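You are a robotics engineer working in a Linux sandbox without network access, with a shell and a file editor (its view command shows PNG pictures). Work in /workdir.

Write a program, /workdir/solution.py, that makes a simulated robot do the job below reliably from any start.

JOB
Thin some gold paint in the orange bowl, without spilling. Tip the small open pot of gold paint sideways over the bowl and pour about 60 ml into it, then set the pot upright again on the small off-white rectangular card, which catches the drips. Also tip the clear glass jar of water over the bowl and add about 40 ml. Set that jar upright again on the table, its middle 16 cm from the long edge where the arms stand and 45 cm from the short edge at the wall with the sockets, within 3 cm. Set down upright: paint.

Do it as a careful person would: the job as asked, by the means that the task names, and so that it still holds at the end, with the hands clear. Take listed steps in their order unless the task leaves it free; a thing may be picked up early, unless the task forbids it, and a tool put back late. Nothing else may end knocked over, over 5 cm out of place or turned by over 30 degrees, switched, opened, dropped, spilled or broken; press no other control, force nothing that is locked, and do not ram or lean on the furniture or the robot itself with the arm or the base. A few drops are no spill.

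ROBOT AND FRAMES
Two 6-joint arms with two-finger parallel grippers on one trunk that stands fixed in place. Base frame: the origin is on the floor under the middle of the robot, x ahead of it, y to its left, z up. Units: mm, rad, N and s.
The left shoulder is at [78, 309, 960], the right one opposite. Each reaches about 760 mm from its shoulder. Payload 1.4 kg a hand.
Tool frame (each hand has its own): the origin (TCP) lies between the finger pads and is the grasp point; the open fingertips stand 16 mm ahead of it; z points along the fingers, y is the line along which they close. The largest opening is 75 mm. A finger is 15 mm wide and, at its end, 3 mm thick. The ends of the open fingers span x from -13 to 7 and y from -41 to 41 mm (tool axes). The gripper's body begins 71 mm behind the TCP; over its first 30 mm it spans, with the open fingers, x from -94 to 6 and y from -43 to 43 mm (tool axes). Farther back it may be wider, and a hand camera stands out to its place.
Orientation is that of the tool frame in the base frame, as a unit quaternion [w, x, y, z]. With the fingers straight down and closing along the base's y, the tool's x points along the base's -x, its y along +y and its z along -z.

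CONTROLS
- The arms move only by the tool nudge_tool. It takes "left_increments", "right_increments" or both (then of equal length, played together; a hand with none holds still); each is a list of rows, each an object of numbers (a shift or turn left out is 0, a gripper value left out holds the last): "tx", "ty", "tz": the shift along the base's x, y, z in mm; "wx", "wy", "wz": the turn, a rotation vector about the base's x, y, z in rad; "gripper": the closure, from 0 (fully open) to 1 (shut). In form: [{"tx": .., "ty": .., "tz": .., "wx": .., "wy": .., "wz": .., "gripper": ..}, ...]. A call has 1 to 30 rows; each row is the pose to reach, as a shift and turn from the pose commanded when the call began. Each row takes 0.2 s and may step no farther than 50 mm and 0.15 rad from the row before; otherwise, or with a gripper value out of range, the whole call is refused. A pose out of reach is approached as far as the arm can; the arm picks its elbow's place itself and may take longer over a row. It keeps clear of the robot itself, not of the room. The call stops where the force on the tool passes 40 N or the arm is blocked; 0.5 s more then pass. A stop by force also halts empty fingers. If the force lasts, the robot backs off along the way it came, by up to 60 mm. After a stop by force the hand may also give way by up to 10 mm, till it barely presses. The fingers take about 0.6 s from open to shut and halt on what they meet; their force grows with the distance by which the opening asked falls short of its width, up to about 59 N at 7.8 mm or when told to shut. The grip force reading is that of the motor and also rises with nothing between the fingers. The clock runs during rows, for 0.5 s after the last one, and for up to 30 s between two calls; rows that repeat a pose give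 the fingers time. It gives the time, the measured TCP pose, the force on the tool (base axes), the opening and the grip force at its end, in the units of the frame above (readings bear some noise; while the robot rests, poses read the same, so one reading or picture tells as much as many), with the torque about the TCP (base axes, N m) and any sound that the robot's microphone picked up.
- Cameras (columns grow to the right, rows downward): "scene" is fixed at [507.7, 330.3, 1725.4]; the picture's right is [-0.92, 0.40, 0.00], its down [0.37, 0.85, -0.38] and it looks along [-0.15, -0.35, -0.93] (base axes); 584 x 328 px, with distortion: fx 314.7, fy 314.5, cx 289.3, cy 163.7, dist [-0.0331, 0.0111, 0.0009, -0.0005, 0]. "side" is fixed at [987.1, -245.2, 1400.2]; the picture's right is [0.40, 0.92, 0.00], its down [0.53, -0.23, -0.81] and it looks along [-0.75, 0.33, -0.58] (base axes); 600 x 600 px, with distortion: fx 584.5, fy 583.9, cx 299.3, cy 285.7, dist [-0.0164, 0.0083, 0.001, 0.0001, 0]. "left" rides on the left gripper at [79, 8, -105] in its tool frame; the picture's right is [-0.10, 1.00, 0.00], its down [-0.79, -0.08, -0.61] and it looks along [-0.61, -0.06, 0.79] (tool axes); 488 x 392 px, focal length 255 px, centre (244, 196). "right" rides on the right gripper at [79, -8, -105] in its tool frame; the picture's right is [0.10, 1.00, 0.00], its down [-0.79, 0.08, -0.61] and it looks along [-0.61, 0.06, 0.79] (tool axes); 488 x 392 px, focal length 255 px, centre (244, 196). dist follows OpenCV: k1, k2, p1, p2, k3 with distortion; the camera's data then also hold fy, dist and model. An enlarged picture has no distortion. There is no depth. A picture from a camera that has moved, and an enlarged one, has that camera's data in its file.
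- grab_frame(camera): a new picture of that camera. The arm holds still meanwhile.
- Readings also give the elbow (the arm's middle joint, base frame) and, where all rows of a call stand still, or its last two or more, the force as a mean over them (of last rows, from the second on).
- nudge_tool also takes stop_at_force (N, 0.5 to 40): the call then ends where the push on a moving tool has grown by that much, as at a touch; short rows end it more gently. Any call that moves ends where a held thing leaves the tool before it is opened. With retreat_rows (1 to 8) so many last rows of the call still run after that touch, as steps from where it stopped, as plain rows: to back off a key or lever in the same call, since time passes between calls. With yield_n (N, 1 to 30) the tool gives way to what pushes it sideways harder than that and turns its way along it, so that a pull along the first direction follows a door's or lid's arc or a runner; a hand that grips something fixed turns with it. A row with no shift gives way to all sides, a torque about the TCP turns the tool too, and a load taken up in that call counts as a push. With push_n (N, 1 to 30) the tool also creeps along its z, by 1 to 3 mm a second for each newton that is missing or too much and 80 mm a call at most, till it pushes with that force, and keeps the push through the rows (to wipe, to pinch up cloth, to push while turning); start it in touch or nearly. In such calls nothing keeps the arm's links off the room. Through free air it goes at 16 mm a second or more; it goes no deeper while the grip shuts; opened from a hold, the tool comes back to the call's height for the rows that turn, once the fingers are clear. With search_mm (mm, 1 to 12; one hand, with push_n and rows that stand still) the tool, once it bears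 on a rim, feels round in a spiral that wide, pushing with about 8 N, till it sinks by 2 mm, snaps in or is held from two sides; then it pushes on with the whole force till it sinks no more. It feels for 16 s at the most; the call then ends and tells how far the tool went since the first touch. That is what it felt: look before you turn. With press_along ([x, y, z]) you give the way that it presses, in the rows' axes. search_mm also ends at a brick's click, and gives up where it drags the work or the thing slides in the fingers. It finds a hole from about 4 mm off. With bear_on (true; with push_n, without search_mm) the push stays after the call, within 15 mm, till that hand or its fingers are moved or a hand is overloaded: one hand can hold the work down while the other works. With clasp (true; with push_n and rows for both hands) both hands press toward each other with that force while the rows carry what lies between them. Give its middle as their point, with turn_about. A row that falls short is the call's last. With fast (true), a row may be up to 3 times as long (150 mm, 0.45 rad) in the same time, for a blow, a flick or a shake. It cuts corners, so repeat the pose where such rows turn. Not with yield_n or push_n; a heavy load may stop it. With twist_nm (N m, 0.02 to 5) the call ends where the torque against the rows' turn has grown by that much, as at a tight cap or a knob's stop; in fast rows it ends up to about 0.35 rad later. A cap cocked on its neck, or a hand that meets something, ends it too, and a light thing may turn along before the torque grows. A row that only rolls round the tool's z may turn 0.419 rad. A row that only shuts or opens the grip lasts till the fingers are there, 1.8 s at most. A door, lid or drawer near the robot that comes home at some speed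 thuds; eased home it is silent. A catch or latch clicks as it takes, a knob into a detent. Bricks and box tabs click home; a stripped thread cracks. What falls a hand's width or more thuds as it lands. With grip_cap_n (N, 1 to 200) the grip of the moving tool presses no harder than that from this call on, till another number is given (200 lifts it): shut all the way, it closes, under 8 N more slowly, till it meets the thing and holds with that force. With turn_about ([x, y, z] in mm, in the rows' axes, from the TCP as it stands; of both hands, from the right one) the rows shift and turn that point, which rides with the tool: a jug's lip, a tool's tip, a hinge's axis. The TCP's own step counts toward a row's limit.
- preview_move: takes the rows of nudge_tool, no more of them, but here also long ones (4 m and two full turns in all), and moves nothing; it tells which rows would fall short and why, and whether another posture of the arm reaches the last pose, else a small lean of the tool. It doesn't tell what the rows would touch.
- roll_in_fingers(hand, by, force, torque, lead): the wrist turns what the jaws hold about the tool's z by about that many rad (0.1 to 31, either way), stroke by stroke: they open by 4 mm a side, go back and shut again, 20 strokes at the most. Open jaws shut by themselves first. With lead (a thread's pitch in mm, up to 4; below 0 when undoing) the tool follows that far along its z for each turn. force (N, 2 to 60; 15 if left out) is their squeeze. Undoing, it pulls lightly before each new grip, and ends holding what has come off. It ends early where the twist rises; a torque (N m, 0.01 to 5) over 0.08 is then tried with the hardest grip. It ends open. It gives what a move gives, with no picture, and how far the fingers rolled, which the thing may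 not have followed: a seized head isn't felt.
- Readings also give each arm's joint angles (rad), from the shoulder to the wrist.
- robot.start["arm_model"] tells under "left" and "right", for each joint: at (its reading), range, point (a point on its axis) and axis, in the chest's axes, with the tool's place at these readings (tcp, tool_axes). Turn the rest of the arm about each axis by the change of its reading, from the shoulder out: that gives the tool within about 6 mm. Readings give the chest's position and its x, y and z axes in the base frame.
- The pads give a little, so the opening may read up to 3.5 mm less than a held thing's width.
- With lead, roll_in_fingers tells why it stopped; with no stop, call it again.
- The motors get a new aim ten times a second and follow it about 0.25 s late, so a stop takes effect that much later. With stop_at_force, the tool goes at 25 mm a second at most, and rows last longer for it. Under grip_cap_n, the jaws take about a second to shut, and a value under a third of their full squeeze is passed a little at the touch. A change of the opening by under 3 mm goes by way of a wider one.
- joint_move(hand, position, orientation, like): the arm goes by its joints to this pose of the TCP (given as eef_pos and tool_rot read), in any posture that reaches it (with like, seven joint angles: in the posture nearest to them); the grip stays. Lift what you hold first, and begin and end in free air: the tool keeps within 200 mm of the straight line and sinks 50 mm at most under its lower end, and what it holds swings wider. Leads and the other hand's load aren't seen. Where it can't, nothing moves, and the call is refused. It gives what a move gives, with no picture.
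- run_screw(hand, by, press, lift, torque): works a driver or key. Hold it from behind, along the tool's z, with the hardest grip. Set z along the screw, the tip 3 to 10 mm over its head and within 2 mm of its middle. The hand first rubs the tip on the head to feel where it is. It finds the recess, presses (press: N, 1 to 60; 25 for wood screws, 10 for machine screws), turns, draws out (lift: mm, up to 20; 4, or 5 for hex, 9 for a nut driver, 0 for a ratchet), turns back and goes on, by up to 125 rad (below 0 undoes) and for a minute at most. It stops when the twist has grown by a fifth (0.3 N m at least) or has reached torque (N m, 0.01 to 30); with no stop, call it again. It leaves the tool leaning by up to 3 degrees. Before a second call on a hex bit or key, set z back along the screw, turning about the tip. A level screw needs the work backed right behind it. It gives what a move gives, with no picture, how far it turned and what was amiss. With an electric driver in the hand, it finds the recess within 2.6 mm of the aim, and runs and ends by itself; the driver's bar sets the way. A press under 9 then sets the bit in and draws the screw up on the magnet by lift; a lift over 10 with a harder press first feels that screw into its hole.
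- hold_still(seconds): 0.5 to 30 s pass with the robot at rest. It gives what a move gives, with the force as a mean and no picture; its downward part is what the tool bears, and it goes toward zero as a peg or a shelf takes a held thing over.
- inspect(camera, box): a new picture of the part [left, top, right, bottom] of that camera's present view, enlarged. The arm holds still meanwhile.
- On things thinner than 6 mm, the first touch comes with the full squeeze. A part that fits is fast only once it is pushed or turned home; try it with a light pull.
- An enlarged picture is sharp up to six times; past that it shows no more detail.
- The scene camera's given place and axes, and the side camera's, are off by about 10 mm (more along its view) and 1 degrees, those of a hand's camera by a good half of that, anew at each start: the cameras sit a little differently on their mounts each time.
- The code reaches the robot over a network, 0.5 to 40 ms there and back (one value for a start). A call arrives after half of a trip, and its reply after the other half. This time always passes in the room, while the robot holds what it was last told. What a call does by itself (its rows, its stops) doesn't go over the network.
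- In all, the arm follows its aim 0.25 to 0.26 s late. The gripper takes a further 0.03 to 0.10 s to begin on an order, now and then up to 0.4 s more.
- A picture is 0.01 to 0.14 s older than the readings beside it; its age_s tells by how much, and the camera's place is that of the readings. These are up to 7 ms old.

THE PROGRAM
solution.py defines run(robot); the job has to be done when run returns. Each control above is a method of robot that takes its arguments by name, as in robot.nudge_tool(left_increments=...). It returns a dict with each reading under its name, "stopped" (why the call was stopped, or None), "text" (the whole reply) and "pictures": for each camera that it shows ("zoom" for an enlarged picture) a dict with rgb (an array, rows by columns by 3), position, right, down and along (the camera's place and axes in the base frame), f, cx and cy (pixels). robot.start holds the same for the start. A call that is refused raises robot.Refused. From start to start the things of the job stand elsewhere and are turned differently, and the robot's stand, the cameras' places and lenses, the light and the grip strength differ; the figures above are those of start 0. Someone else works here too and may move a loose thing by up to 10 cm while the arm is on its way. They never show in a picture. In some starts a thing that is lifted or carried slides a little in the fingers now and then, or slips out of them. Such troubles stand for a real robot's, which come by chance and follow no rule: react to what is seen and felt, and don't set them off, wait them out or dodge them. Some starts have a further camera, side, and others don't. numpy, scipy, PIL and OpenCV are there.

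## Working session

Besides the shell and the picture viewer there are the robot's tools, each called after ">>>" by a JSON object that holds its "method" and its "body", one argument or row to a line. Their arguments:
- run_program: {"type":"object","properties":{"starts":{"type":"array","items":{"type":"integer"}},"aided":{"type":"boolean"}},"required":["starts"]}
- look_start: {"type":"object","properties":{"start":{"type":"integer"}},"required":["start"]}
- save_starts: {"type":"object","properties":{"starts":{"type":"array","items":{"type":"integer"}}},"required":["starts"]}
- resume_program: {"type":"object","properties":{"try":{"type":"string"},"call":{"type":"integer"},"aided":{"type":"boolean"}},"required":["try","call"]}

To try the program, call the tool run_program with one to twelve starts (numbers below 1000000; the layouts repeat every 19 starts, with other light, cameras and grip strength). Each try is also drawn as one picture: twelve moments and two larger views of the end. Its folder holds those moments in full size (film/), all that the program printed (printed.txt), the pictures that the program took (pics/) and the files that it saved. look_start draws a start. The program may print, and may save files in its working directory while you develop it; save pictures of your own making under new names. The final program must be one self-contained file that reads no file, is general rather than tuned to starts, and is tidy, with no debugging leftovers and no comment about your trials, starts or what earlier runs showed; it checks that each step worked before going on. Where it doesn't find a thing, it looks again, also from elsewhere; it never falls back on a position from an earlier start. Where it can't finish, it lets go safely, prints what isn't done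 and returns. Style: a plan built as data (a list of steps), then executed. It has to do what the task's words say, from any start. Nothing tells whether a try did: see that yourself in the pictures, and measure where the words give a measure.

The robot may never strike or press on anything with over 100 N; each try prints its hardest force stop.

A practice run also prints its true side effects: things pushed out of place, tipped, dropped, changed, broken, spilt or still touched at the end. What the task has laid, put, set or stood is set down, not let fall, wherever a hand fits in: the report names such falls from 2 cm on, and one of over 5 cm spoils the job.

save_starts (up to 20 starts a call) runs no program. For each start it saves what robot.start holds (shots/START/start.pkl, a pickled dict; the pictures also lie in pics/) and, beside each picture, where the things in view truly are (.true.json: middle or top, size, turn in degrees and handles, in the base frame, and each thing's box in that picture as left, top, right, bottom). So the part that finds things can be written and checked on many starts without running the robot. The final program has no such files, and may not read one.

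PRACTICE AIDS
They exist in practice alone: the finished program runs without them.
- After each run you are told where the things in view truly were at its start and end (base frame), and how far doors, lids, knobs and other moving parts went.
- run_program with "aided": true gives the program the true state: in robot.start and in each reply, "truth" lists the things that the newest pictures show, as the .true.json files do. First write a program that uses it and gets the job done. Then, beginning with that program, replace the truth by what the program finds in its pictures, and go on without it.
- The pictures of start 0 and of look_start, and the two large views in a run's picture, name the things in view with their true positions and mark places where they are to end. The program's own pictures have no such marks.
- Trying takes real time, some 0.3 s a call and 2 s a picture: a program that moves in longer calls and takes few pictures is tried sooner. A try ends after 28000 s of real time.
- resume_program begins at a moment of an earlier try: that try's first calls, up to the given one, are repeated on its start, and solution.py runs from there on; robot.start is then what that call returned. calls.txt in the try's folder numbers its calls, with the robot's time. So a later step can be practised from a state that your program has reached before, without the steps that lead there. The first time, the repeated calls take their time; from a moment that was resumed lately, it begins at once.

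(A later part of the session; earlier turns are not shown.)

```bash
cd /workdir/dev; ls; cat mk.sh; wc -l p*.py; cat p1_geometry.py
```

```text
bot.py
cam.py
cases.py
core.py
d_log.py
e1.py
e2.py
e3.py
e4.py
e5.py
ed.py
kin.py
lg.py
log.txt
mk.sh
mk_held.py
mk_tops.py
mont.py
p1_geometry.py
p2_find.py
p3_arm.py
p4_room.py
p5_job.py
probe_rows.pkl
reg.py
slides.py
t_18.py
t_a.py
t_aside.py
t_bench.py
t_bowls.py
t_close.py
t_col.py
t_e2.py
t_edge.py
t_fg.py
t_fit.py
t_glimpse.py
t_hand.py
t_hoop.py
t_hoop10.py
t_hoop11.py
t_hoop2.py
t_hoop3.py
t_hoop4.py
t_hoop5.py
t_hoop6.py
t_hoop7.py
t_hoop8.py
t_hoop9.py
t_hough.py
t_jl.py
t_late.py
t_lens.py
t_lev.py
t_level.py
t_met.py
t_met2.py
t_met3.py
t_mix.py
t_model.py
t_plan.py
t_probe.py
t_probe2.py
t_pv.py
t_reg.py
t_rim.py
t_scene.py
t_sl.py
t_slide.py
t_slide0.py
t_slide1.py
t_slide2.py
t_slide3.py
t_stance.py
t_there.py
t_there2.py
t_tips.py
t_un.py
t_v.py
t_vol.py
t_vol2.py
t_vol3.py
t_wall.py
t_wall2.py
t_wl.py
t_wl2.py
t_z.py
tops.pkl
walls.py
walls0.pkl
walls1.pkl
wl.pkl
x_collect.py
x_content.py
x_dry.py
x_exp1.py
x_moved.py
x_probe.py
x_rim.py
x_under.py
x_watch.py
x_which.py
#!/bin/bash
cd /workdir/dev; cat p1_geometry.py p2_find.py p3_arm.py p4_room.py p5_job.py > core.py; cat core.py "$@" > ../solution.py; python3 -c "import core" 
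  285 p1_geometry.py
  228 p2_find.py
  314 p3_arm.py
  141 p4_room.py
  394 p5_job.py
 1362 total
"""Thin the gold paint: pour 60 ml of paint and 40 ml of water into the orange bowl.

The scene camera gives a top view of the veined table. Each picture from a hand is matched to
that view, which calibrates the arms; all places are given in the frame of that view (mm, rad).
"""
import copy
from typing import NamedTuple

import cv2
import numpy as np
from scipy.optimize import least_squares
from scipy.spatial.transform import Rotation

TABLE_Z = 750.0
UP = np.array([0.0, 0.0, 1.0])
DEG = np.pi / 180


class Trouble(Exception):
    """A step did not work."""


# ---------------------------------------------------------------- geometry

def rotation(vector):
    return cv2.Rodrigues(np.asarray(vector, float))[0]


def rotation_vector(matrix):
    return Rotation.from_matrix(matrix).as_rotvec()


def heading(angle):
    return np.array([np.cos(angle), np.sin(angle), 0.0])


def bearing(vector):
    return np.arctan2(vector[1], vector[0])


def at_height(place, height):
    return np.array([place[0], place[1], TABLE_Z + height])


def apart(a, b):
    return np.linalg.norm((a - b)[:2])


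def meet_table(eye, rays):
    return eye + rays * (TABLE_Z - eye[2]) / np.minimum(rays[:, 2:], -1e-3)


def unit_circle(count):
    angles = np.linspace(0, 2 * np.pi, count, endpoint=False)
    return np.c_[np.cos(angles), np.sin(angles), np.zeros(count)]


class Pose(NamedTuple):
    p: np.ndarray
    R: np.ndarray

    def __matmul__(self, other):
        return Pose(self.p + self.R @ other.p, self.R @ other.R)

    def inverse(self):
        return Pose(-self.R.T @ self.p, self.R.T)

    def apply(self, points):
        return np.asarray(points) @ self.R.T + self.p

    @property
    def tilt(self):
        return np.arccos(min(1.0, self.R[2, 2]))

    def shifted(self, shift):
        return Pose(self.p + shift, self.R)

    def offset_to(self, other):
        """Shift and turn, in the outer axes, that take this pose to the other."""
        return np.r_[other.p - self.p, rotation_vector(other.R @ self.R.T)]

    def moved(self, offset):
        return Pose(self.p + offset[:3], rotation(offset[3:]) @ self.R)


def hand_axes(azimuth, pitch):
    """Tool axes with the fingers closing level, leaning by pitch from straight down toward azimuth."""
    return rotation(azimuth * UP) @ rotation([0, -pitch, 0]) @ np.diag([-1.0, 1.0, -1.0])


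def eased(count):
    """Fractions of a move, row by row, with a soft start and end."""
    return 0.5 - 0.5 * np.cos(np.pi * np.arange(1, count + 1) / count)


# ---------------------------------------------------------------- pictures

class View:
    """A picture with its camera."""

    def __init__(self, picture):
        self.rgb = np.ascontiguousarray(picture["rgb"], np.uint8)
        u, _, vt = np.linalg.svd(np.array([picture["right"], picture["down"], picture["along"]], float).T)
        self.pose = Pose(np.array(picture["position"], float), u @ vt)
        self.f = picture["f"]
        self.K = np.array([[self.f, 0, picture["cx"] - 0.5],
                           [0, picture.get("fy", self.f), picture["cy"] - 0.5], [0, 0, 1.0]])
        self.dist = np.array(picture.get("dist", np.zeros(5)), float)
        self.size = np.array(self.rgb.shape[1::-1])
        self.free = np.ones(self.rgb.shape[:2], bool)

    def placed(self, pose):
        view = copy.copy(self)
        view.pose = pose
        return view

    def project(self, points):
        """Pixels of the points; those behind the camera land far outside the picture."""
        local = (np.asarray(points, float) - self.pose.p) @ self.pose.R
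        depth = np.maximum(local[..., 2], 1e-3)
        x, y = (local[..., 0] / depth).clip(-9, 9), (local[..., 1] / depth).clip(-9, 9)
        if self.dist.any():
            k1, k2, p1, p2, k3 = self.dist
            r2 = np.minimum(x * x + y * y, 3)
            gain = 1 + r2 * (k1 + r2 * (k2 + r2 * k3))
            x, y = (x * gain + 2 * p1 * x * y + p2 * (r2 + 2 * x * x),
                    y * gain + p1 * (r2 + 2 * y * y) + 2 * p2 * x * y)
        return np.stack([self.K[0, 0] * x + self.K[0, 2], self.K[1, 1] * y + self.K[1, 2]], -1)

    def on_table(self, pixels):
        flat = cv2.undistortPoints(np.asarray(pixels, float).reshape(-1, 1, 2), self.K, self.dist).reshape(-1, 2)
        return meet_table(self.pose.p, np.c_[flat, np.ones(len(flat))] @ self.pose.R.T)

    def sees(self, pixels):
        inside = ((pixels > 2) & (pixels < self.size - 3)).all(-1)
        index = np.where(inside[..., None], pixels, 0).round().astype(int)
        return inside & self.free[index[..., 1], index[..., 0]]


def sample(image, pixels):
    """Bilinear values of the image at an array of pixels of any shape."""
    flat = np.asarray(pixels, np.float32).reshape(-1, 2)
    padded = np.zeros((-(-len(flat) // 1024) * 1024, 2), np.float32)
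    padded[:len(flat)] = flat
    values = cv2.remap(image, padded.reshape(-1, 1024, 2), None, cv2.INTER_LINEAR, borderMode=cv2.BORDER_REPLICATE)
    return values.reshape(len(padded), -1)[:len(flat)].reshape(pixels.shape[:-1] + image.shape[2:])


def blur(image, sigma):
    return cv2.GaussianBlur(np.asarray(image, np.float32), (0, 0), sigma)


def plane_grid(corner, shape, height=0.0, step=1.0):
    x, y = np.meshgrid(corner[0] + step * np.arange(shape[0]), corner[1] + step * np.arange(shape[1]), indexing="ij")
    return np.stack([x, y, np.full_like(x, TABLE_Z + height)], -1)


def veins(rgb, valid):
    """The fine pattern of a surface, without its shading."""
    weight = valid.astype(np.float32)
    grey = np.log(rgb.astype(np.float32).mean(-1) + 12) * weight

    def mean(image, sigma):
        return blur(image, sigma) / np.maximum(blur(weight, sigma), 1e-3)

    detail = (mean(grey, 1.2) - mean(grey, 7)) * weight
    return np.clip(detail / (np.sqrt(mean(detail ** 2, 14)) + 0.02), -2.5, 2.5)


def top_view(whole, parts):
    """One sharp picture of the table, as if taken straight down, from enlarged parts of a whole one."""
    grid = plane_grid(TableMap.CORNER, TableMap.SHAPE)
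    coarse = sample(whole.rgb, whole.project(grid)).astype(np.float32)
    total, weights = 0.01 * coarse, np.full(TableMap.SHAPE, 0.01, np.float32)
    for part in parts:
        pixels = part.project(grid)
        weight = np.minimum(pixels, part.size - 1 - pixels).min(-1).clip(0, 25).astype(np.float32)
        if weight.any():
            fine = sample(part.rgb, pixels).astype(np.float32)
            exposure = blur(coarse * weight[..., None], 40) / (blur(fine * weight[..., None], 40) + 1e-3)
            total += weight[..., None] * fine * exposure
            weights += weight
    eye = whole.pose.p
    cy, cx = eye[:2] - TableMap.CORNER + 0.5
    top = View(dict(rgb=(total / weights[..., None]).clip(0, 255), position=eye, right=[0, 1, 0], down=[1, 0, 0],
                    along=[0, 0, -1], f=eye[2] - TABLE_Z, cx=cx, cy=cy))
    top.free = weights > 1
    return top


class TableMap:
    """A top view of the table at 1 mm a pixel, against which pictures are placed."""

    CORNER, SHAPE = np.array([200.0, -900.0]), (680, 1560)
    PATCH = 16

    def __init__(self, top):
        self.eye = top.pose.p
        pixels = top.project(plane_grid(self.CORNER, self.SHAPE))
        self.known = top.sees(pixels)
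        self.pattern = veins(sample(top.rgb, pixels), self.known)

    def _usable(self, view, grid):
        pixels = view.project(grid)
        grain = ((grid - view.pose.p) ** 2).sum(-1) / max(view.pose.p[2] - TABLE_Z, 1) / view.f
        return pixels, view.sees(pixels) & (grain < 3.5)

    def _matches(self, view, reach):
        """Pairs of a place on the table and the pixel that shows it."""
        half, places, spots = self.PATCH, [], []
        known = self.known[::8, ::8]
        rows, columns = np.nonzero(self._usable(view, plane_grid(self.CORNER, known.shape, step=8))[1] & known)
        if len(rows) < 40:
            return np.zeros((0, 3)), np.zeros((0, 2))
        first = 8 * np.array([rows.min(), columns.min()])
        shape = 8 * np.array([rows.max(), columns.max()]) - first + 1
        pixels, valid = self._usable(view, plane_grid(self.CORNER + first, shape))
        rgb = sample(view.rgb, pixels)
        valid &= rgb.min(-1) > 0.45 * np.percentile(rgb.min(-1)[valid], 75)
        pattern = veins(rgb, valid)
        stride = int(np.clip(np.sqrt(valid.sum() / 300), 8, 24))
        for i in range(half, shape[0] - half, stride):
            for j in range(half, shape[1] - half, stride):
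                patch = np.s_[i - half:i + half + 1, j - half:j + half + 1]
                if valid[patch].mean() < 0.85 or pattern[patch].std() < 0.3:
                    continue
                low = np.maximum(first + (i, j) - half - reach, 0)
                high = first + (i, j) + half + reach + 1
                fit = cv2.matchTemplate(self.pattern[low[0]:high[0], low[1]:high[1]], pattern[patch],
                                        cv2.TM_CCOEFF_NORMED)
                _, best, _, (b, a) = cv2.minMaxLoc(fit)
                if best > 0.55 and 0 < a < fit.shape[0] - 1 and 0 < b < fit.shape[1] - 1:
                    peak = (a + vertex(fit[a - 1:a + 2, b]), b + vertex(fit[a, b - 1:b + 2]))
                    places.append(at_height(self.CORNER + low + peak + half, 0))
                    spots.append(pixels[i, j])
        return np.reshape(places, (-1, 3)), np.reshape(spots, (-1, 2))

    def locate(self, view, rough):
        """The pose from which the picture was taken and its covariance, or None."""
        offset = np.zeros(6)
        for reach, tolerance in ((70, 3.5), (14, 1.8), (5, 1.0))[0 if rough else 1:]:
            current = view.placed(view.pose.moved(offset))
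            places, spots = self._matches(current, reach)
            if len(places) < 12:
                return None
            _, agree = cv2.findHomography(current.on_table(spots)[:, :2], places[:, :2], cv2.RANSAC, tolerance,
                                          maxIters=5000)
            if agree is None or agree.sum() < 12:
                return None
            places, spots = places[agree.ravel() > 0], spots[agree.ravel() > 0]

            def misfit(x):
                seen = view.placed(view.pose.moved(x)).on_table(spots)
                return np.r_[(seen - places)[:, :2].ravel(), x[:3] / 30, x[3:] / 0.15]

            fit = least_squares(misfit, offset, loss="soft_l1", x_scale=[1] * 3 + [0.005] * 3)
            offset = fit.x
        if np.std(fit.fun[:-6]) > 0.7:
            return None
        return view.pose.moved(offset), np.linalg.inv(fit.jac.T @ fit.jac)

    def lean(self, views):
        """The turn of the top view's camera that makes the map agree in shape with these pictures."""
        sets = []
        for view in views:
            found = self.locate(view, rough=True)
            if found is not None:
                view = view.placed(found[0])
                sets.append((view, *self._matches(view, 4)))

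        def misfit(x):
            errors = [x[:2] / 0.02]
            for (view, places, spots), offset in zip(sets, x[2:].reshape(-1, 6)):
                rays = (places - self.eye) @ rotation([*x[:2], 0]).T
                errors.append((view.placed(view.pose.moved(offset)).on_table(spots) - meet_table(self.eye, rays)).ravel())
            return np.concatenate(errors)

        best = least_squares(misfit, np.zeros(2 + 6 * len(sets)), loss="cauchy", f_scale=0.7, x_scale="jac")
        return np.array([0, 0, 0, *best.x[:2], 0])


def vertex(three):
    """Where the parabola through three values peaks, from the middle one."""
    bend = three[0] - 2 * three[1] + three[2]
    return 0.5 * (three[0] - three[2]) / bend if bend < -1e-9 else 0.0
```

```bash
cd /workdir/dev; cat p2_find.py
```

```text
# ---------------------------------------------------------------- finding things

class Ring(NamedTuple):
    """A level circle on a thing: an edge, or a stripe of half width band. Only its near arc may show."""
    height: float
    radius: float
    band: float = 0.0
    arc: float = np.pi

    def lines(self, eye):
        angles = bearing(eye) + np.linspace(-self.arc, self.arc, int(13 * self.arc))
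        return [np.c_[self.radius * np.cos(angles), self.radius * np.sin(angles), np.full(len(angles), self.height)]]


class Wall(NamedTuple):
    """An upright round wall, which shows as two straight lines."""
    low: float
    high: float
    radius: float
    band: float = 0.0

    def lines(self, eye):
        half = np.arccos(self.radius / max(np.hypot(*eye[:2]), self.radius))
        heights = np.linspace(self.low, self.high, 11)[:, None] * UP
        return [self.radius * heading(bearing(eye) + side * half) + heights for side in (-1, 1)]


class Sheet(NamedTuple):
    """A level rectangle."""
    height: float
    length: float
    width: float
    band: float = 0.0

    def lines(self, eye):
        corners = np.array([[1, 1, 2], [-1, 1, 2], [-1, -1, 2], [1, -1, 2]]) * [self.length, self.width, self.height] / 2
        return [np.linspace(a, b, 17)[2:-2] for a, b in zip(corners, np.roll(corners, 1, 0))]


class Hoop(NamedTuple):
    """The thin, round ring near a vessel's top, and the contrast that its edges have in an enlarged picture."""
    height: float
    radius: float
    tube: float
    contrast: float


class Thing(NamedTuple):
    """The size and looks of a thing: its outline, the score that proves it, and the colour inside one of its fills."""
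    name: str
    radius: float
    height: float
    parts: tuple
    proof: float
    colour: tuple
    colour_spread: tuple
    fills: tuple
    yaws: tuple = (0.0,)
    hoop: Hoop = None

    def hull(self, margin=0.0):
        rim = (self.radius + margin) * unit_circle(12)
        return np.vstack([rim + height * UP for height in (-margin, self.height / 2, self.height + margin)])


BOWL = Thing("bowl", 59.5, 51, (Ring(51, 58.3),), 0.7, (0.50, 0.60), (0.12, 0.25), (Ring(51, 58.3),))
POT = Thing("paint pot", 30, 86, (Ring(70, 23.3, 1.5), Ring(2.5, 26.3, arc=1.3), Wall(8, 45, 28.2)), 0.46,
            (0.25, 1.05), (0.09, 0.25), (Ring(50, 26.5), Ring(26, 26.5)), hoop=Hoop(70, 23.5, 1.15, 0.17))
JAR = Thing("water jar", 36, 90, (Ring(89, 31.7, 2.2), Ring(0.5, 33, arc=1.3), Ring(2, 31.5, 2.2, arc=1.3),
                                  Wall(30, 70, 35), Wall(6, 28, 32.6)), 0.32,
            (-0.06, 0.0), (0.03, 0.035), (Ring(41.6, 32.5), Ring(29, 32.5)), hoop=Hoop(89, 31.5, 1.7, 0.015))
CARD = Thing("card", 70, 3, (Sheet(3, 120, 72),), 0.6, (0.05, 0.07), (0.018, 0.03), (Sheet(3, 120, 72),),
             tuple(np.arange(12) * 15 * DEG))
THINGS = (BOWL, POT, JAR, CARD)
BOWL_DEPTHS, BOWL_RADII, BOWL_VOLUMES = (5, 17.5, 22, 51), (38.5, 43.9, 45.6, 56), (0, 60, 101, 330)


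class Sighting(NamedTuple):
    pose: Pose
    score: float


def likeness(view, thing):
    """How near each pixel is to the thing's colour, 0 to 1, with the table taken as grey."""
    shade = blur(np.log(view.rgb + 12.0), 1.0)
    chroma = shade[..., :2] - shade[..., 1:]
    light = np.where(view.free, view.rgb.min(-1), 0)
    chroma -= np.median(chroma[light >= np.percentile(light[view.free], 65)], 0)
    return np.exp(-0.5 * (((chroma - thing.colour) / thing.colour_spread) ** 2).sum(-1)).astype(np.float32)


def outline(parts, pose, eye):
    """The short pieces of line that the parts show to the eye: their middles, spans and bands."""
    pieces = []
    for part in parts:
        for line in part.lines(pose.inverse().apply(eye)):
            line = pose.apply(line)
            pieces.append(np.c_[(line[1:] + line[:-1]) / 2, line[1:] - line[:-1], np.full(len(line) - 1, part.band)])
    pieces = np.vstack(pieces)
    return pieces[:, :3], pieces[:, 3:6], pieces[:, 6]


def outline_scores(view, parts, pose, offsets, softness):
    """How well the picture shows the parts, up to 1, for each offset from the pose. Both its directions must agree."""
    middles, spans, bands = outline(parts, pose, view.pose.p)
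    scale = view.f / np.linalg.norm(middles - view.pose.p, axis=-1)
    shade = blur(np.log(view.rgb + 12.0), max(0.6, 0.7 * softness * scale.mean()))
    along = view.project(middles + spans / 2) - view.project(middles - spans / 2)
    lengths = np.linalg.norm(along, axis=-1) + 1e-6
    shares = along ** 2 / lengths[:, None]
    along *= (np.maximum(1.0, scale * np.maximum(1.6 * bands, softness)) / lengths)[:, None]
    across = along[:, ::-1] * [1, -1]
    turns = Rotation.from_rotvec(offsets[:, 3:]).as_matrix()
    pivot = middles.mean(0)
    pixels = view.project((middles - pivot) @ turns.transpose(0, 2, 1) + pivot + offsets[:, None, :3])
    middle, left, right, ahead, behind = (sample(shade, pixels + step) for step in (0, across, -across, along, -along))
    edge, slope, stripe, bump = ((change ** 2).sum(-1) for change in (
        left - right, ahead - behind, 2 * middle - left - right, 2 * middle - ahead - behind))
    wanted, other = np.where(bands > 0, stripe, edge), np.where(bands > 0, bump + 0.3 * edge, slope)
    shown = view.sees(pixels)
    scores = (shown * (wanted - other) / (wanted + other + 0.03 ** 2)) @ shares
    return np.sort(scores / np.maximum(shown @ shares, 0.45 * shares.sum(0)), 1) @ [0.75, 0.25]


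def fit(view, parts, pose, freedoms, reach):
    """The pose that best explains the picture, within reach along the freedoms; in doubt, the nearer one."""
    best = np.zeros(len(freedoms))
    for step, count in ((1.5, int(reach / 1.5)), (0.6, 3), (0.2, 3)):
        grid = best + step * np.mgrid[(slice(-count, count + 1),) * len(freedoms)].reshape(len(freedoms), -1).T
        scores = outline_scores(view, parts, pose, grid @ freedoms, max(0.7 * step, 0.5))
        index = np.argmax(scores - 0.003 * np.linalg.norm(grid, axis=1))
        best = grid[index]
    pivot = Pose(outline(parts, pose, view.pose.p)[0].mean(0), pose.R)
    return Sighting(pivot.moved(best @ freedoms) @ pivot.inverse() @ pose, scores[index])


def on_table(thing):
    """The freedoms of a thing that stands on the table."""
    return np.diag([1, 1, 0, 0, 0, 0.02])[[0, 1, 5] if len(thing.yaws) > 1 else [0, 1]]


def colour_scores(view, like, fill, centres, yaw):
    """How much more of the colour there is inside the fill than around it, at each centre."""
    rim = np.vstack(fill.lines(np.ones(3)))[::2] @ rotation(yaw * UP).T
    shares = []
    for size in (0.8, 1.35):
        pixels = view.project(centres[:, None] + rim * [size, size, 1])
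        shown = view.sees(pixels)
        shares.append((sample(like, pixels) * shown).sum(1) / np.maximum(shown.sum(1), 0.5 * len(rim)))
    return shares[0] - shares[1]


def search(view, thing, centres):
    """The likeliest pose of the thing, standing near one of the centres, or None."""
    like = likeness(view, thing)
    centres = centres[sample(blur(like, 8), view.project(centres + thing.fills[0].height * UP)) > 0.03]
    if not len(centres):
        return None
    scores = np.max([[colour_scores(view, like, fill, centres, yaw) for yaw in thing.yaws] for fill in thing.fills], 0)
    best, found = 0.14, None
    for _ in range(4):
        turn, index = np.unravel_index(scores.argmax(), scores.shape)
        if scores[turn, index] < 0.1:
            break
        sighting = fit(view, thing.parts, Pose(centres[index], rotation(thing.yaws[turn] * UP)), on_table(thing), 12)
        if sighting.score > thing.proof and sighting.score * scores[turn, index] > best:
            best, found = sighting.score * scores[turn, index], sighting.pose
        scores[:, np.linalg.norm(centres - centres[index], axis=1) < 30] = 0
    return found


def slide(view, hoop, held, pads):
    """The pose of a held vessel that may have slid down and turned about the pads, from the edges of its hoop."""
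    drops, turns = np.mgrid[-3:40:0.2, -2:13:0.5].reshape(2, -1)
    axes = Rotation.from_rotvec(np.outer(turns * DEG, [0, -1, 0])).as_matrix()
    shifts = pads - axes @ pads - drops[:, None] * UP
    around = np.array([point for point in unit_circle(44) if abs(point[0]) > 0.3])
    core = hoop.radius * around + hoop.height * UP
    aside = np.cross(np.cross(UP, around), core - held.inverse().apply(view.pose.p))
    aside *= hoop.tube / np.linalg.norm(aside, axis=1, keepdims=True)
    steps = np.linalg.norm(np.gradient(blur(np.log(view.rgb + 12.0), 1.0), axis=0), axis=-1)
    inner, outer = (sample(steps, view.project(held.apply(edge @ axes.transpose(0, 2, 1) + shifts[:, None])))
                    for edge in (core - aside, core + aside))
    scores = np.sqrt(inner / (inner + hoop.contrast) * outer / (outer + hoop.contrast)).mean(1)
    best = np.argmax(scores - 0.005 * np.hypot(drops, turns).clip(0, 20))
    return held @ Pose(shifts[best], axes[best])


def content(view, bowl):
    """The millilitres in the bowl, from where the orange of its far wall meets the liquid."""
    heights = np.arange(7, 42, 0.25)
    radii = np.interp(heights, BOWL_DEPTHS, BOWL_RADII)
    around = np.array([heading(bearing(bowl.p - view.pose.p) + turn) for turn in np.linspace(-50, 50, 41) * DEG])
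    pixels = view.project(bowl.p + radii[:, None, None] * around + heights[:, None, None] * UP)
    shade, shown = np.log(sample(view.rgb, pixels) + 6.0), view.sees(pixels)
    redness = np.ma.array(shade[..., 0] - shade[..., 1], mask=~shown)
    rises = redness[10:] - redness[:-10]
    steps = np.convolve(np.ma.median(rises, axis=1).filled(0) * (rises.count(1) > 9), np.ones(7) / 7, "same")
    return np.interp(heights[steps.argmax() + 5], BOWL_DEPTHS, BOWL_VOLUMES) if steps.max() > 0.06 else 0.0


class Edge(NamedTuple):
    point: np.ndarray
    inward: np.ndarray


def table_edge(view, near, inward, reach, length, turns):
    """The straight line at which the table's veins end, within reach of a point, or None."""
    shade = blur(np.log(view.rgb.mean(-1) + 12), 1.0)
    depths, strip = np.arange(-reach, reach), 30
    best, edge = 0.22, None
    for turn in turns:
        normal = rotation(turn * UP) @ inward
        along = np.arange(-length / 2, length / 2, 2)[:, None] * np.cross(UP, normal)
        pixels = view.project(near + depths[:, None, None] * normal + along)
        grey, shown = sample(shade, pixels), view.sees(pixels)
        count = np.where(shown.mean(1) > 0.3, shown.sum(1), np.nan)
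        veined = ((cv2.morphologyEx(grey, cv2.MORPH_BLACKHAT, np.ones((1, 7))) > 0.07) * shown).sum(1) / count
        step = np.abs(cv2.blur(np.roll(grey, 2, 0) - np.roll(grey, -2, 0), (15, 1)))
        straight = (step / (step + 0.05) * shown).sum(1) / count
        means = np.convolve(veined, np.ones(strip) / strip, "valid")
        inner, outer = means[strip:-1], means[:-strip - 1]
        scores = np.nan_to_num(straight[strip:-strip] * inner / (inner + outer + 0.05))
        if scores.max() > best:
            best, edge = scores.max(), Edge(near + depths[scores.argmax() + strip] * normal, normal)
    return edge
```

```bash
cd /workdir/dev; cat p3_arm.py
```

```text
# ---------------------------------------------------------------- the arms

class Chain:
    """The kinematics of one arm, in the base frame."""

    JOINTS = [0, 1, 3, 4, 5, 6]
    STIFFNESS = np.array([80e3, 80e3, 80e3, 20e3, 20e3, 20e3])

    def __init__(self, start, side):
        model = start["arm_model"][side]
        chest = Pose(np.array(start["chest position"]), np.array(start["chest axes"]).T)
        self.home = np.array(model["at"])[self.JOINTS]
        self.low, self.high = np.array(model["range"])[self.JOINTS].T
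        self.points = chest.apply(np.array(model["point"])[self.JOINTS])
        axes = np.array(model["axis"])[self.JOINTS] @ chest.R.T
        self.axes = axes / np.linalg.norm(axes, axis=1)[:, None]
        self.tool = chest @ Pose(np.array(model["tcp"]), Rotation.from_matrix(np.array(model["tool_axes"]).T).as_matrix())

    def _walk(self, joints):
        link, points, axes = Pose(np.zeros(3), np.eye(3)), [], []
        for point, axis, angle in zip(self.points, self.axes, joints - self.home):
            points.append(link.apply(point))
            axes.append(link.R @ axis)
            turn = rotation(axis * angle)
            link = link @ Pose(point - turn @ point, turn)
        return link @ self.tool, np.array(points), np.array(axes)

    def forward(self, joints):
        return self._walk(joints)[0]

    def inverse(self, pose, joints):
        """The joint angles for the pose that are nearest to the given ones, or None."""
        weights = np.array([1, 1, 1, 200, 200, 200.0])
        for _ in range(30):
            now, points, axes = self._walk(joints)
            error = now.offset_to(pose) * weights
            if np.linalg.norm(error) < 0.1:
                return joints
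            jacobian = np.c_[np.cross(axes, now.p - points), axes].T * weights[:, None]
            step = np.linalg.solve(jacobian.T @ jacobian + 25 * np.eye(6), jacobian.T @ error)
            joints = np.clip(joints + step * min(1, 0.5 / np.abs(step).max()), self.low, self.high)
        return None

    def sag(self, joints, weight):
        """How far the soft joints give under a weight in the hand."""
        pose, points, axes = self._walk(joints)
        return -weight * np.cross(axes, pose.p - points)[:, 2] / self.STIFFNESS

    def margin(self, joints):
        return np.minimum(joints - self.low, self.high - joints).min()


class Calibration:
    """A Kalman filter for the map's place and scale, the joints' offsets and the cameras' mounts."""

    PIVOT = np.array([450.0, 0.0, TABLE_Z])
    JOINTS = {"left": slice(7, 13), "right": slice(19, 25)}
    MOUNT = {"left": slice(13, 19), "right": slice(25, 31)}

    def __init__(self):
        arm = [0.025, 0.012, 0.015, 0.045, 0.04, 0.04] + [5.0, 4.0, 8.0] + [0.007] * 3
        self.spread = np.array([20, 20, 1.5, 0.004, 0.006, 0.02, 0.012] + 2 * arm)
        self.state = np.zeros(len(self.spread))
        self.covariance = np.diag(self.spread ** 2)

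    @property
    def scale(self):
        return 1 + self.state[6]

    def to_map(self, pose, state):
        turn = rotation(state[3:6])
        return Pose(self.PIVOT + state[:3] + (1 + state[6]) * turn @ (pose.p - self.PIVOT), turn @ pose.R)

    def to_base(self, pose):
        turn = rotation(self.state[3:6]).T
        return Pose(self.PIVOT + turn @ (pose.p - self.PIVOT - self.state[:3]) / self.scale, turn @ pose.R)

    def loosen(self, side, angle):
        index = np.arange(len(self.state))[self.JOINTS[side]]
        self.covariance[index, index] += angle ** 2

    def absorb(self, misfit, noise):
        """Take in a measurement, given by its misfit for a state; refuse one that is far off."""
        base = misfit(self.state)
        slope = np.array([(misfit(self.state + step) - base) / step.sum() for step in np.diag(self.spread / 100)]).T
        spread = slope @ self.covariance @ slope.T + noise
        if base @ np.linalg.solve(spread, base) > 80:
            return False
        gain = self.covariance @ slope.T @ np.linalg.inv(spread)
        self.state = self.state - gain @ base
        self.covariance = self.covariance - gain @ spread @ gain.T
        return True


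class Load(NamedTuple):
    """A thing in the hand, with its pose in the tool's frame."""
    thing: Thing
    pose: Pose


class Arm:
    """One arm with its camera, moved by poses in the map's frame."""

    FINGERTIPS = np.array([[5.5, -39.1, 16.0], [5.5, 39.1, 16.0]])
    FINGER = np.array([[7, -1, 19], [7, 6, 19], [-12, -1, 17], [7, 35, -58], [7, 35, -80], [-55, -2, -60.0]])
    RAIL = np.array([[7, -75, -59], [7, 75, -59], [20, -75, -100], [20, 75, -100.0]])
    ROW_TIME, ROW_SHIFT, ROW_TURN = 0.2, 47.0, 0.135

    def __init__(self, robot, side, calibration):
        self.robot, self.side, self.calibration = robot, side, calibration
        self.chain = Chain(robot.start, side)
        self.foot = at_height(self.chain.points[0], 0)
        self.reply = robot.start
        self.aim = self._read_pose()
        self.target = self.joints
        self.trim = np.zeros(6)
        self.weight = 0.0
        self.load = None
        self.first_view = View(robot.start["pictures"][side])
        self.lens = self.aim.inverse() @ self.first_view.pose
        self.backdrop = self.first_view.rgb.max(-1)
        self.placed_views = 0
        self.knows_fingertips = False

    def read(self, name):
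        return self.reply[f"{self.side}_{name}"]

    def _read_pose(self):
        w, x, y, z = self.read("tool_rot")
        return Pose(np.array(self.read("eef_pos")), Rotation.from_quat([x, y, z, w]).as_matrix())

    @property
    def joints(self):
        return np.array(self.read("joint angles"))[Chain.JOINTS]

    @property
    def joint_offsets(self):
        return self.calibration.state[Calibration.JOINTS[self.side]]

    def _true(self, pose, state):
        bent = self.chain.forward(self.joints + state[Calibration.JOINTS[self.side]])
        return self.calibration.to_map(bent @ self.chain.forward(self.joints).inverse() @ pose, state)

    def _mount_error(self, state):
        error = state[Calibration.MOUNT[self.side]]
        return Pose(error[:3], rotation(error[3:]))

    @property
    def pose(self):
        return self._true(self._read_pose(), self.calibration.state)

    @property
    def mount(self):
        return self.lens @ self._mount_error(self.calibration.state)

    @property
    def held(self):
        return self.pose @ self.load.pose

    def holding(self, pose):
        """The tool's pose that puts the held thing at this pose."""
        return pose @ self.load.pose.inverse()

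    def grips(self, thing):
        return abs(self.read("finger_gap") - 2 * thing.radius + 2) < 6 and self.read("grasp_force") > 15

    def solve(self, poses):
        """The joint readings that go with a run of poses, or None if one is out of reach."""
        joints, path = self.joints + self.joint_offsets, []
        for pose in poses:
            joints = self.chain.inverse(self.calibration.to_base(pose), joints)
            if joints is None:
                return None
            path.append(joints - self.joint_offsets)
        return path

    def _aim(self, joints, weight):
        return self.chain.forward(joints + self.trim - self.chain.sag(joints, weight))

    def _nudge(self, aims, **extra):
        names = ("tx", "ty", "tz", "wx", "wy", "wz")
        rows = [dict(zip(names, map(float, self.aim.offset_to(aim))), **extra) for aim in aims]
        self.reply = self.robot.nudge_tool(**{f"{self.side}_increments": rows})
        self.aim = aims[-1]
        if "commanded pose is now the measured one" in self.reply["text"]:
            self.aim = self._read_pose()
        if self.reply["stopped"] or "out of reach" in self.reply["text"]:
            self.target = self.joints
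            raise Trouble(f"the {self.side} arm stopped short: {self.reply['stopped'] or 'out of reach'}")

    def follow_joints(self, path, weight=None):
        """Run through joint readings, one a row, while the weight allowed for passes to a new one."""
        weights = np.linspace(self.weight, self.weight if weight is None else weight, len(path) + 1)[1:]
        aims = [self.aim]
        for joints, borne in zip(path, weights):
            last, step = aims[-1], aims[-1].offset_to(self._aim(joints, borne))
            count = 1 + int(max(np.linalg.norm(step[:3]) / self.ROW_SHIFT, np.linalg.norm(step[3:]) / self.ROW_TURN))
            aims += [last.moved(step * (row + 1) / count) for row in range(count)]
        self.target, self.weight = path[-1], weights[-1]
        for first in range(1, len(aims), 30):
            self._nudge(aims[first:first + 30])

    def follow(self, poses, weight=None):
        path = self.solve(poses)
        if path is None:
            raise Trouble(f"the {self.side} arm cannot reach a pose")
        self.follow_joints(path + path[-1:], weight)

    def between(self, start, goal, speed=130.0, spin=0.4):
        """Rows from one pose to another, swinging about the arm's foot."""
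        swing = bearing(goal.p - self.foot) - bearing(start.p - self.foot)

        def swung(pose, angle):
            turn = rotation(angle * UP)
            return Pose(self.foot + turn @ (pose.p - self.foot), turn @ pose.R)

        def at(part):
            return swung(start.moved(offset * part), swing * part)

        offset = start.offset_to(swung(goal, -swing))
        paces = 20 * np.array([at(part).offset_to(at(part + 0.05)) for part in (0, 0.5, 0.95)])
        seconds = max(np.linalg.norm(paces[:, :3], axis=1).max() / speed, np.linalg.norm(paces[:, 3:], axis=1).max() / spin)
        return [at(part) for part in eased(max(2, int(np.ceil(seconds / self.ROW_TIME))))]

    def go(self, goal, speed=130.0):
        self.follow(self.between(self.pose, goal, speed))

    def make_up_lag(self, share):
        """Lead the coming moves by a share of what the joints lag behind now."""
        self.trim = np.clip(self.trim + share * (self.target - self.joints), -2.5 * DEG, 2.5 * DEG)

    def bear(self, weight):
        self.follow_joints([self.target] * 4, weight)

    def grip(self, closure):
        self._nudge([self.aim] * 3, gripper=closure)

    def wait(self, seconds):
        self.reply = self.robot.hold_still(seconds=seconds)

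    def _hidden(self, hulls):
        """The pixels that these hulls, given in the tool's frame, cover in the hand's picture."""
        view = self.first_view.placed(self.mount)
        hidden = np.zeros(view.free.shape, np.uint8)
        for hull in hulls:
            cv2.fillConvexPoly(hidden, cv2.convexHull(view.project(hull).round().astype(np.int32)), 1)
        return hidden > 0

    def past_load(self, view):
        """The view without what the held thing hides."""
        if self.load is None:
            return view
        view = view.placed(view.pose)
        view.free = view.free & ~self._hidden([self.load.pose.apply(self.load.thing.hull(2))])
        return view

    def look(self, table):
        """A picture from the hand, placed on the map; it also refines the calibration."""
        raw = View(self.robot.grab_frame(camera=self.side)["pictures"][self.side])
        if not self.knows_fingertips and self.read("finger_gap") > 74:
            self.backdrop = np.maximum(self.backdrop, raw.rgb.max(-1))
            self.knows_fingertips = self.placed_views > 0 and self._find_fingertips()
        finger = self.FINGER + [0, self.read("finger_gap") / 2, 0]
        raw.free = ~self._hidden([finger, finger * [1, -1, 1], self.RAIL])

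        def expected(state):
            return self._true(raw.pose @ self._mount_error(state), state)

        self.calibration.loosen(self.side, 0.1 * DEG)
        for rough in (False, True)[self.placed_views < 2:]:
            found = table.locate(self.past_load(raw).placed(expected(self.calibration.state)), rough)
            if found is not None:
                pose, covariance = found
                noise = 2 * covariance + np.diag([0.6] * 3 + [0.15 * DEG] * 3) ** 2
                if self.calibration.absorb(lambda state: expected(state).offset_to(pose), noise):
                    self.placed_views += 1
                    break
        return raw.placed(expected(self.calibration.state))

    def look_at_load(self):
        """Take in how the held vessel sits between the fingers now."""
        vessel, pose = self.load
        middle = self.first_view.placed(self.mount).project(pose.apply((vessel.height - 12) * UP))
        box = np.r_[middle - (87, 70), middle + (87, 70)].astype(int).tolist()
        close = View(self.robot.inspect(camera=self.side, box=box)["pictures"]["zoom"]).placed(self.mount)
        self.load = Load(vessel, slide(close, vessel.hoop, pose, pose.inverse().p))

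    def _find_fingertips(self):
        """Fix the camera's mount from where the open fingertips show."""

        def expected(state):
            return self.first_view.placed(self.lens @ self._mount_error(state)).project(self.FINGERTIPS)

        tips = [fingertip(self.backdrop, guess) for guess in expected(self.calibration.state)]
        if any(tip is None for tip in tips):
            return False
        return self.calibration.absorb(lambda state: (expected(state) - tips).ravel(), np.diag([0.7, 1.2] * 2) ** 2)


def fingertip(brightness, guess):
    """The topmost pixel of the dark finger near the guess, or None."""
    u, v = guess.round().astype(int)
    window = brightness[v - 26:v + 38, u - 30:u + 30].astype(np.float32)
    dark, light = np.percentile(window[-8:], 15), np.median(window[:15])
    _, labels = cv2.connectedComponents((window < (dark + light) / 2).astype(np.uint8), connectivity=4)
    if light < 2 * dark or not labels[-1].any():
        return None
    rows, columns = np.nonzero(labels == np.bincount(labels[-1][labels[-1] > 0]).argmax())
    top = rows < rows.min() + 5
    if rows.min() == 0 or top.sum() > 40:
        return None
    return np.array([columns[top].mean() + u - 30, rows.min() + v - 26.5])
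```

```bash
cd /workdir/dev; cat p4_room.py
```

```text
# ---------------------------------------------------------------- choosing poses

GRASP = Pose(44 * UP, hand_axes(0, 48 * DEG))
CARRY_HEIGHT = 80.0


def standing(place, azimuth, height=0.0):
    return Pose(at_height(place, height), rotation(azimuth * UP))


def backed(pose, distance):
    return pose.shifted(-distance * pose.R[:, 2])


class Room:
    """What is known of the table and the things on it, and how much room they leave a hand."""

    HAND = np.array([[0, 39, 14, 8], [-8, 42, -15, 14], [-15, 47, -40, 20], [-15, 55, -65, 22], [-60, 50, -66, 18]])
    HAND = np.vstack([HAND, HAND * [1, -1, 1, 1],
                      [[-44, 0, -85, 45], [-44, 0, -130, 42], [-44, 0, -185, 48], [84, 0, -112, 27]]])
    CAMERA = HAND[-1, :3]
    BEAM_EDGE, BEAM_ROOM, SHOULDER_ROOM = np.array([135.0, 860.0]), 52.0, 95.0

    def __init__(self):
        self.places = {}
        self.front = None
        self.wall = None

    def spots(self, near=None, reach=0.0):
        """Places where a thing may stand, all or those within reach of a place."""
        spots = plane_grid(TableMap.CORNER, np.array(TableMap.SHAPE) // 4, step=4).reshape(-1, 3)
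        depth = (spots - self.front.point) @ self.front.inward
        spots = spots[(depth > 5) & (depth < 400)]
        return spots if near is None else spots[np.linalg.norm(spots - at_height(near, 0), axis=1) < reach]

    @staticmethod
    def balls(arm, pose):
        """Centres and radii of balls that cover the hand and what it holds."""
        held = np.zeros((0, 3)) if arm.load is None else arm.load.pose.apply(arm.load.thing.hull())
        return pose.apply(np.vstack([Room.HAND[:, :3], held])), np.r_[Room.HAND[:, 3], np.zeros(len(held))]

    def clearance(self, arm, pose, joints, spared):
        """The least room that the arm has at this pose: to things, the wall, the robot's body and its joints' ends."""
        camera = arm.chain.forward(joints).apply(self.CAMERA)
        gaps = [2 + 200 * max(arm.chain.margin(joints), 0),
                np.linalg.norm(np.maximum(camera[[0, 2]] - self.BEAM_EDGE, 0)) - self.BEAM_ROOM,
                np.linalg.norm((camera - arm.foot)[:2]) - self.SHOULDER_ROOM]
        centres, radii = self.balls(arm, pose)
        if self.wall is not None:
            gaps.append(((centres - self.wall.point) @ self.wall.inward - radii).min())
        for thing, place in self.places.items():
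            if thing not in spared:
                aside = np.linalg.norm((centres - place.p)[:, :2], axis=1) - thing.radius
                above = centres[:, 2] - TABLE_Z - thing.height
                gaps.append((np.hypot(aside.clip(0), above.clip(0)) - radii).min())
        return min(gaps)

    def choose(self, arm, options, spared=()):
        """Of the options, each a choice, its poses and its price, the choice that is roomiest for its price."""
        best, least = None, np.inf
        for choice, poses, price in sorted(options, key=lambda option: option[2]):
            path = arm.solve(poses) if price < least else None
            if path is not None:
                room = min(self.clearance(arm, pose, joints, (CARD, *spared)) for pose, joints in zip(poses, path))
                if room > 1 and np.exp(-room / 15) + price < least:
                    best, least = choice, np.exp(-room / 15) + price
        if best is None:
            raise Trouble(f"the {arm.side} arm has no room")
        return best

    def route(self, arm, goal):
        """Rows to the goal: straight there, or up, across and down."""
        start = arm.pose
        options = []
        for price, extra in ((0, None), (0.03, 0), (0.06, 35), (0.09, 75)):
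            corners = [start, goal]
            if extra is not None:
                top = max(start.p[2], goal.p[2]) + extra
                corners[1:1] = [end.shifted((top - end.p[2]) * UP) for end in corners if top > end.p[2] + 1]
            rows = [row for a, b in zip(corners, corners[1:]) for row in arm.between(a, b)]
            options.append((rows, [row for row in rows if np.linalg.norm(row.p - start.p) > 15] or rows[-1:], price))
        return self.choose(arm, options)

    def overlook(self, arm, place):
        """A pose from which the empty hand's camera looks down on the place, clear of the fingers."""
        options = []
        for pitch in (0, 9, 18, 28, 38):
            for turn in (0, -25, 25):
                axes = hand_axes(bearing(place - arm.foot) + turn * DEG, pitch * DEG)
                pose = Pose(at_height(place, 40) - axes @ (arm.lens.p + 285 * np.array([-0.34, 0, 0.94])), axes)
                options.append((pose, [pose], abs(pitch - 16) / 150 + abs(turn) / 250))
        return self.choose(arm, options)

    def grasp_azimuth(self, arm, vessel, place, grasp):
        """The side from which the hand best takes the vessel at a place, or leaves it there."""
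        options = []
        for turn in range(-80, 81, 8):
            azimuth = bearing(place - arm.foot) + turn * DEG
            pose = standing(place, azimuth) @ grasp
            poses = [backed(pose, 75).shifted(50 * UP), backed(pose, 75), backed(pose, 35), pose,
                     pose.shifted(CARRY_HEIGHT * UP)]
            options.append((azimuth, poses, 0.25 * (turn * DEG) ** 2))
        beneath = [thing for thing, pose in self.places.items() if apart(pose.p, place) < thing.radius / 2]
        return self.choose(arm, options, (vessel, *beneath))

    def beside_bowl(self, arm):
        """A pose with the held vessel upright, from which the hand's camera sees the whole bowl."""
        bowl, options = self.places[BOWL].p, []
        for turn in range(-48, 49, 16):
            for side in (-1, 1):
                azimuth = bearing(bowl - arm.foot) + turn * DEG
                pose = arm.holding(standing(bowl + rotation(azimuth * UP) @ [-40, 95 * side, 0], azimuth, CARRY_HEIGHT))
                way = arm.pose.offset_to(pose)
                options.append((pose, [pose], np.linalg.norm(way[:3]) / 1500 + np.linalg.norm(way[3:]) / 6))
        return self.choose(arm, options)

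    def tipped(self, arm, pouring, stance, tilt):
        """The tool's pose with the held vessel's lip over the bowl, tipped by tilt."""
        azimuth, aside = stance
        toward = heading(azimuth + aside)
        axes = rotation(tilt * np.cross(UP, toward)) @ rotation(azimuth * UP)
        lip = axes @ (pouring.lip * heading(aside) + arm.load.thing.height * UP)
        pose = arm.holding(Pose(self.places[BOWL].p + pouring.lead * toward - lip, axes))
        centres, radii = self.balls(arm, pose)
        room = np.interp(tilt, np.array([0, 45, 62]) * DEG, [30, 22, 15])
        return pose.shifted((TABLE_Z + BOWL.height + room - (centres[:, 2] - radii).min()) * UP)

    def stance(self, arm, pouring):
        """The hand's azimuth for a pour, and how far aside from that the vessel tips.

        The farther aside, the easier the reach, but the nearer the stream comes to the lower finger.
        """
        options = []
        for turn in range(-60, 61, 12):
            for aside in (-45, 45, -54, 54, -63, 63, -72, 72):
                stance = bearing(self.places[BOWL].p - arm.foot) + turn * DEG, aside * DEG
                poses = [self.tipped(arm, pouring, stance, part * pouring.tilt) for part in (0, 0.4, 0.75, 1.08)]
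                options.append((stance, poses, 0.2 * (turn * DEG) ** 2 + (abs(aside) - 45) ** 2 / 700))
        return self.choose(arm, options, (BOWL,))
```

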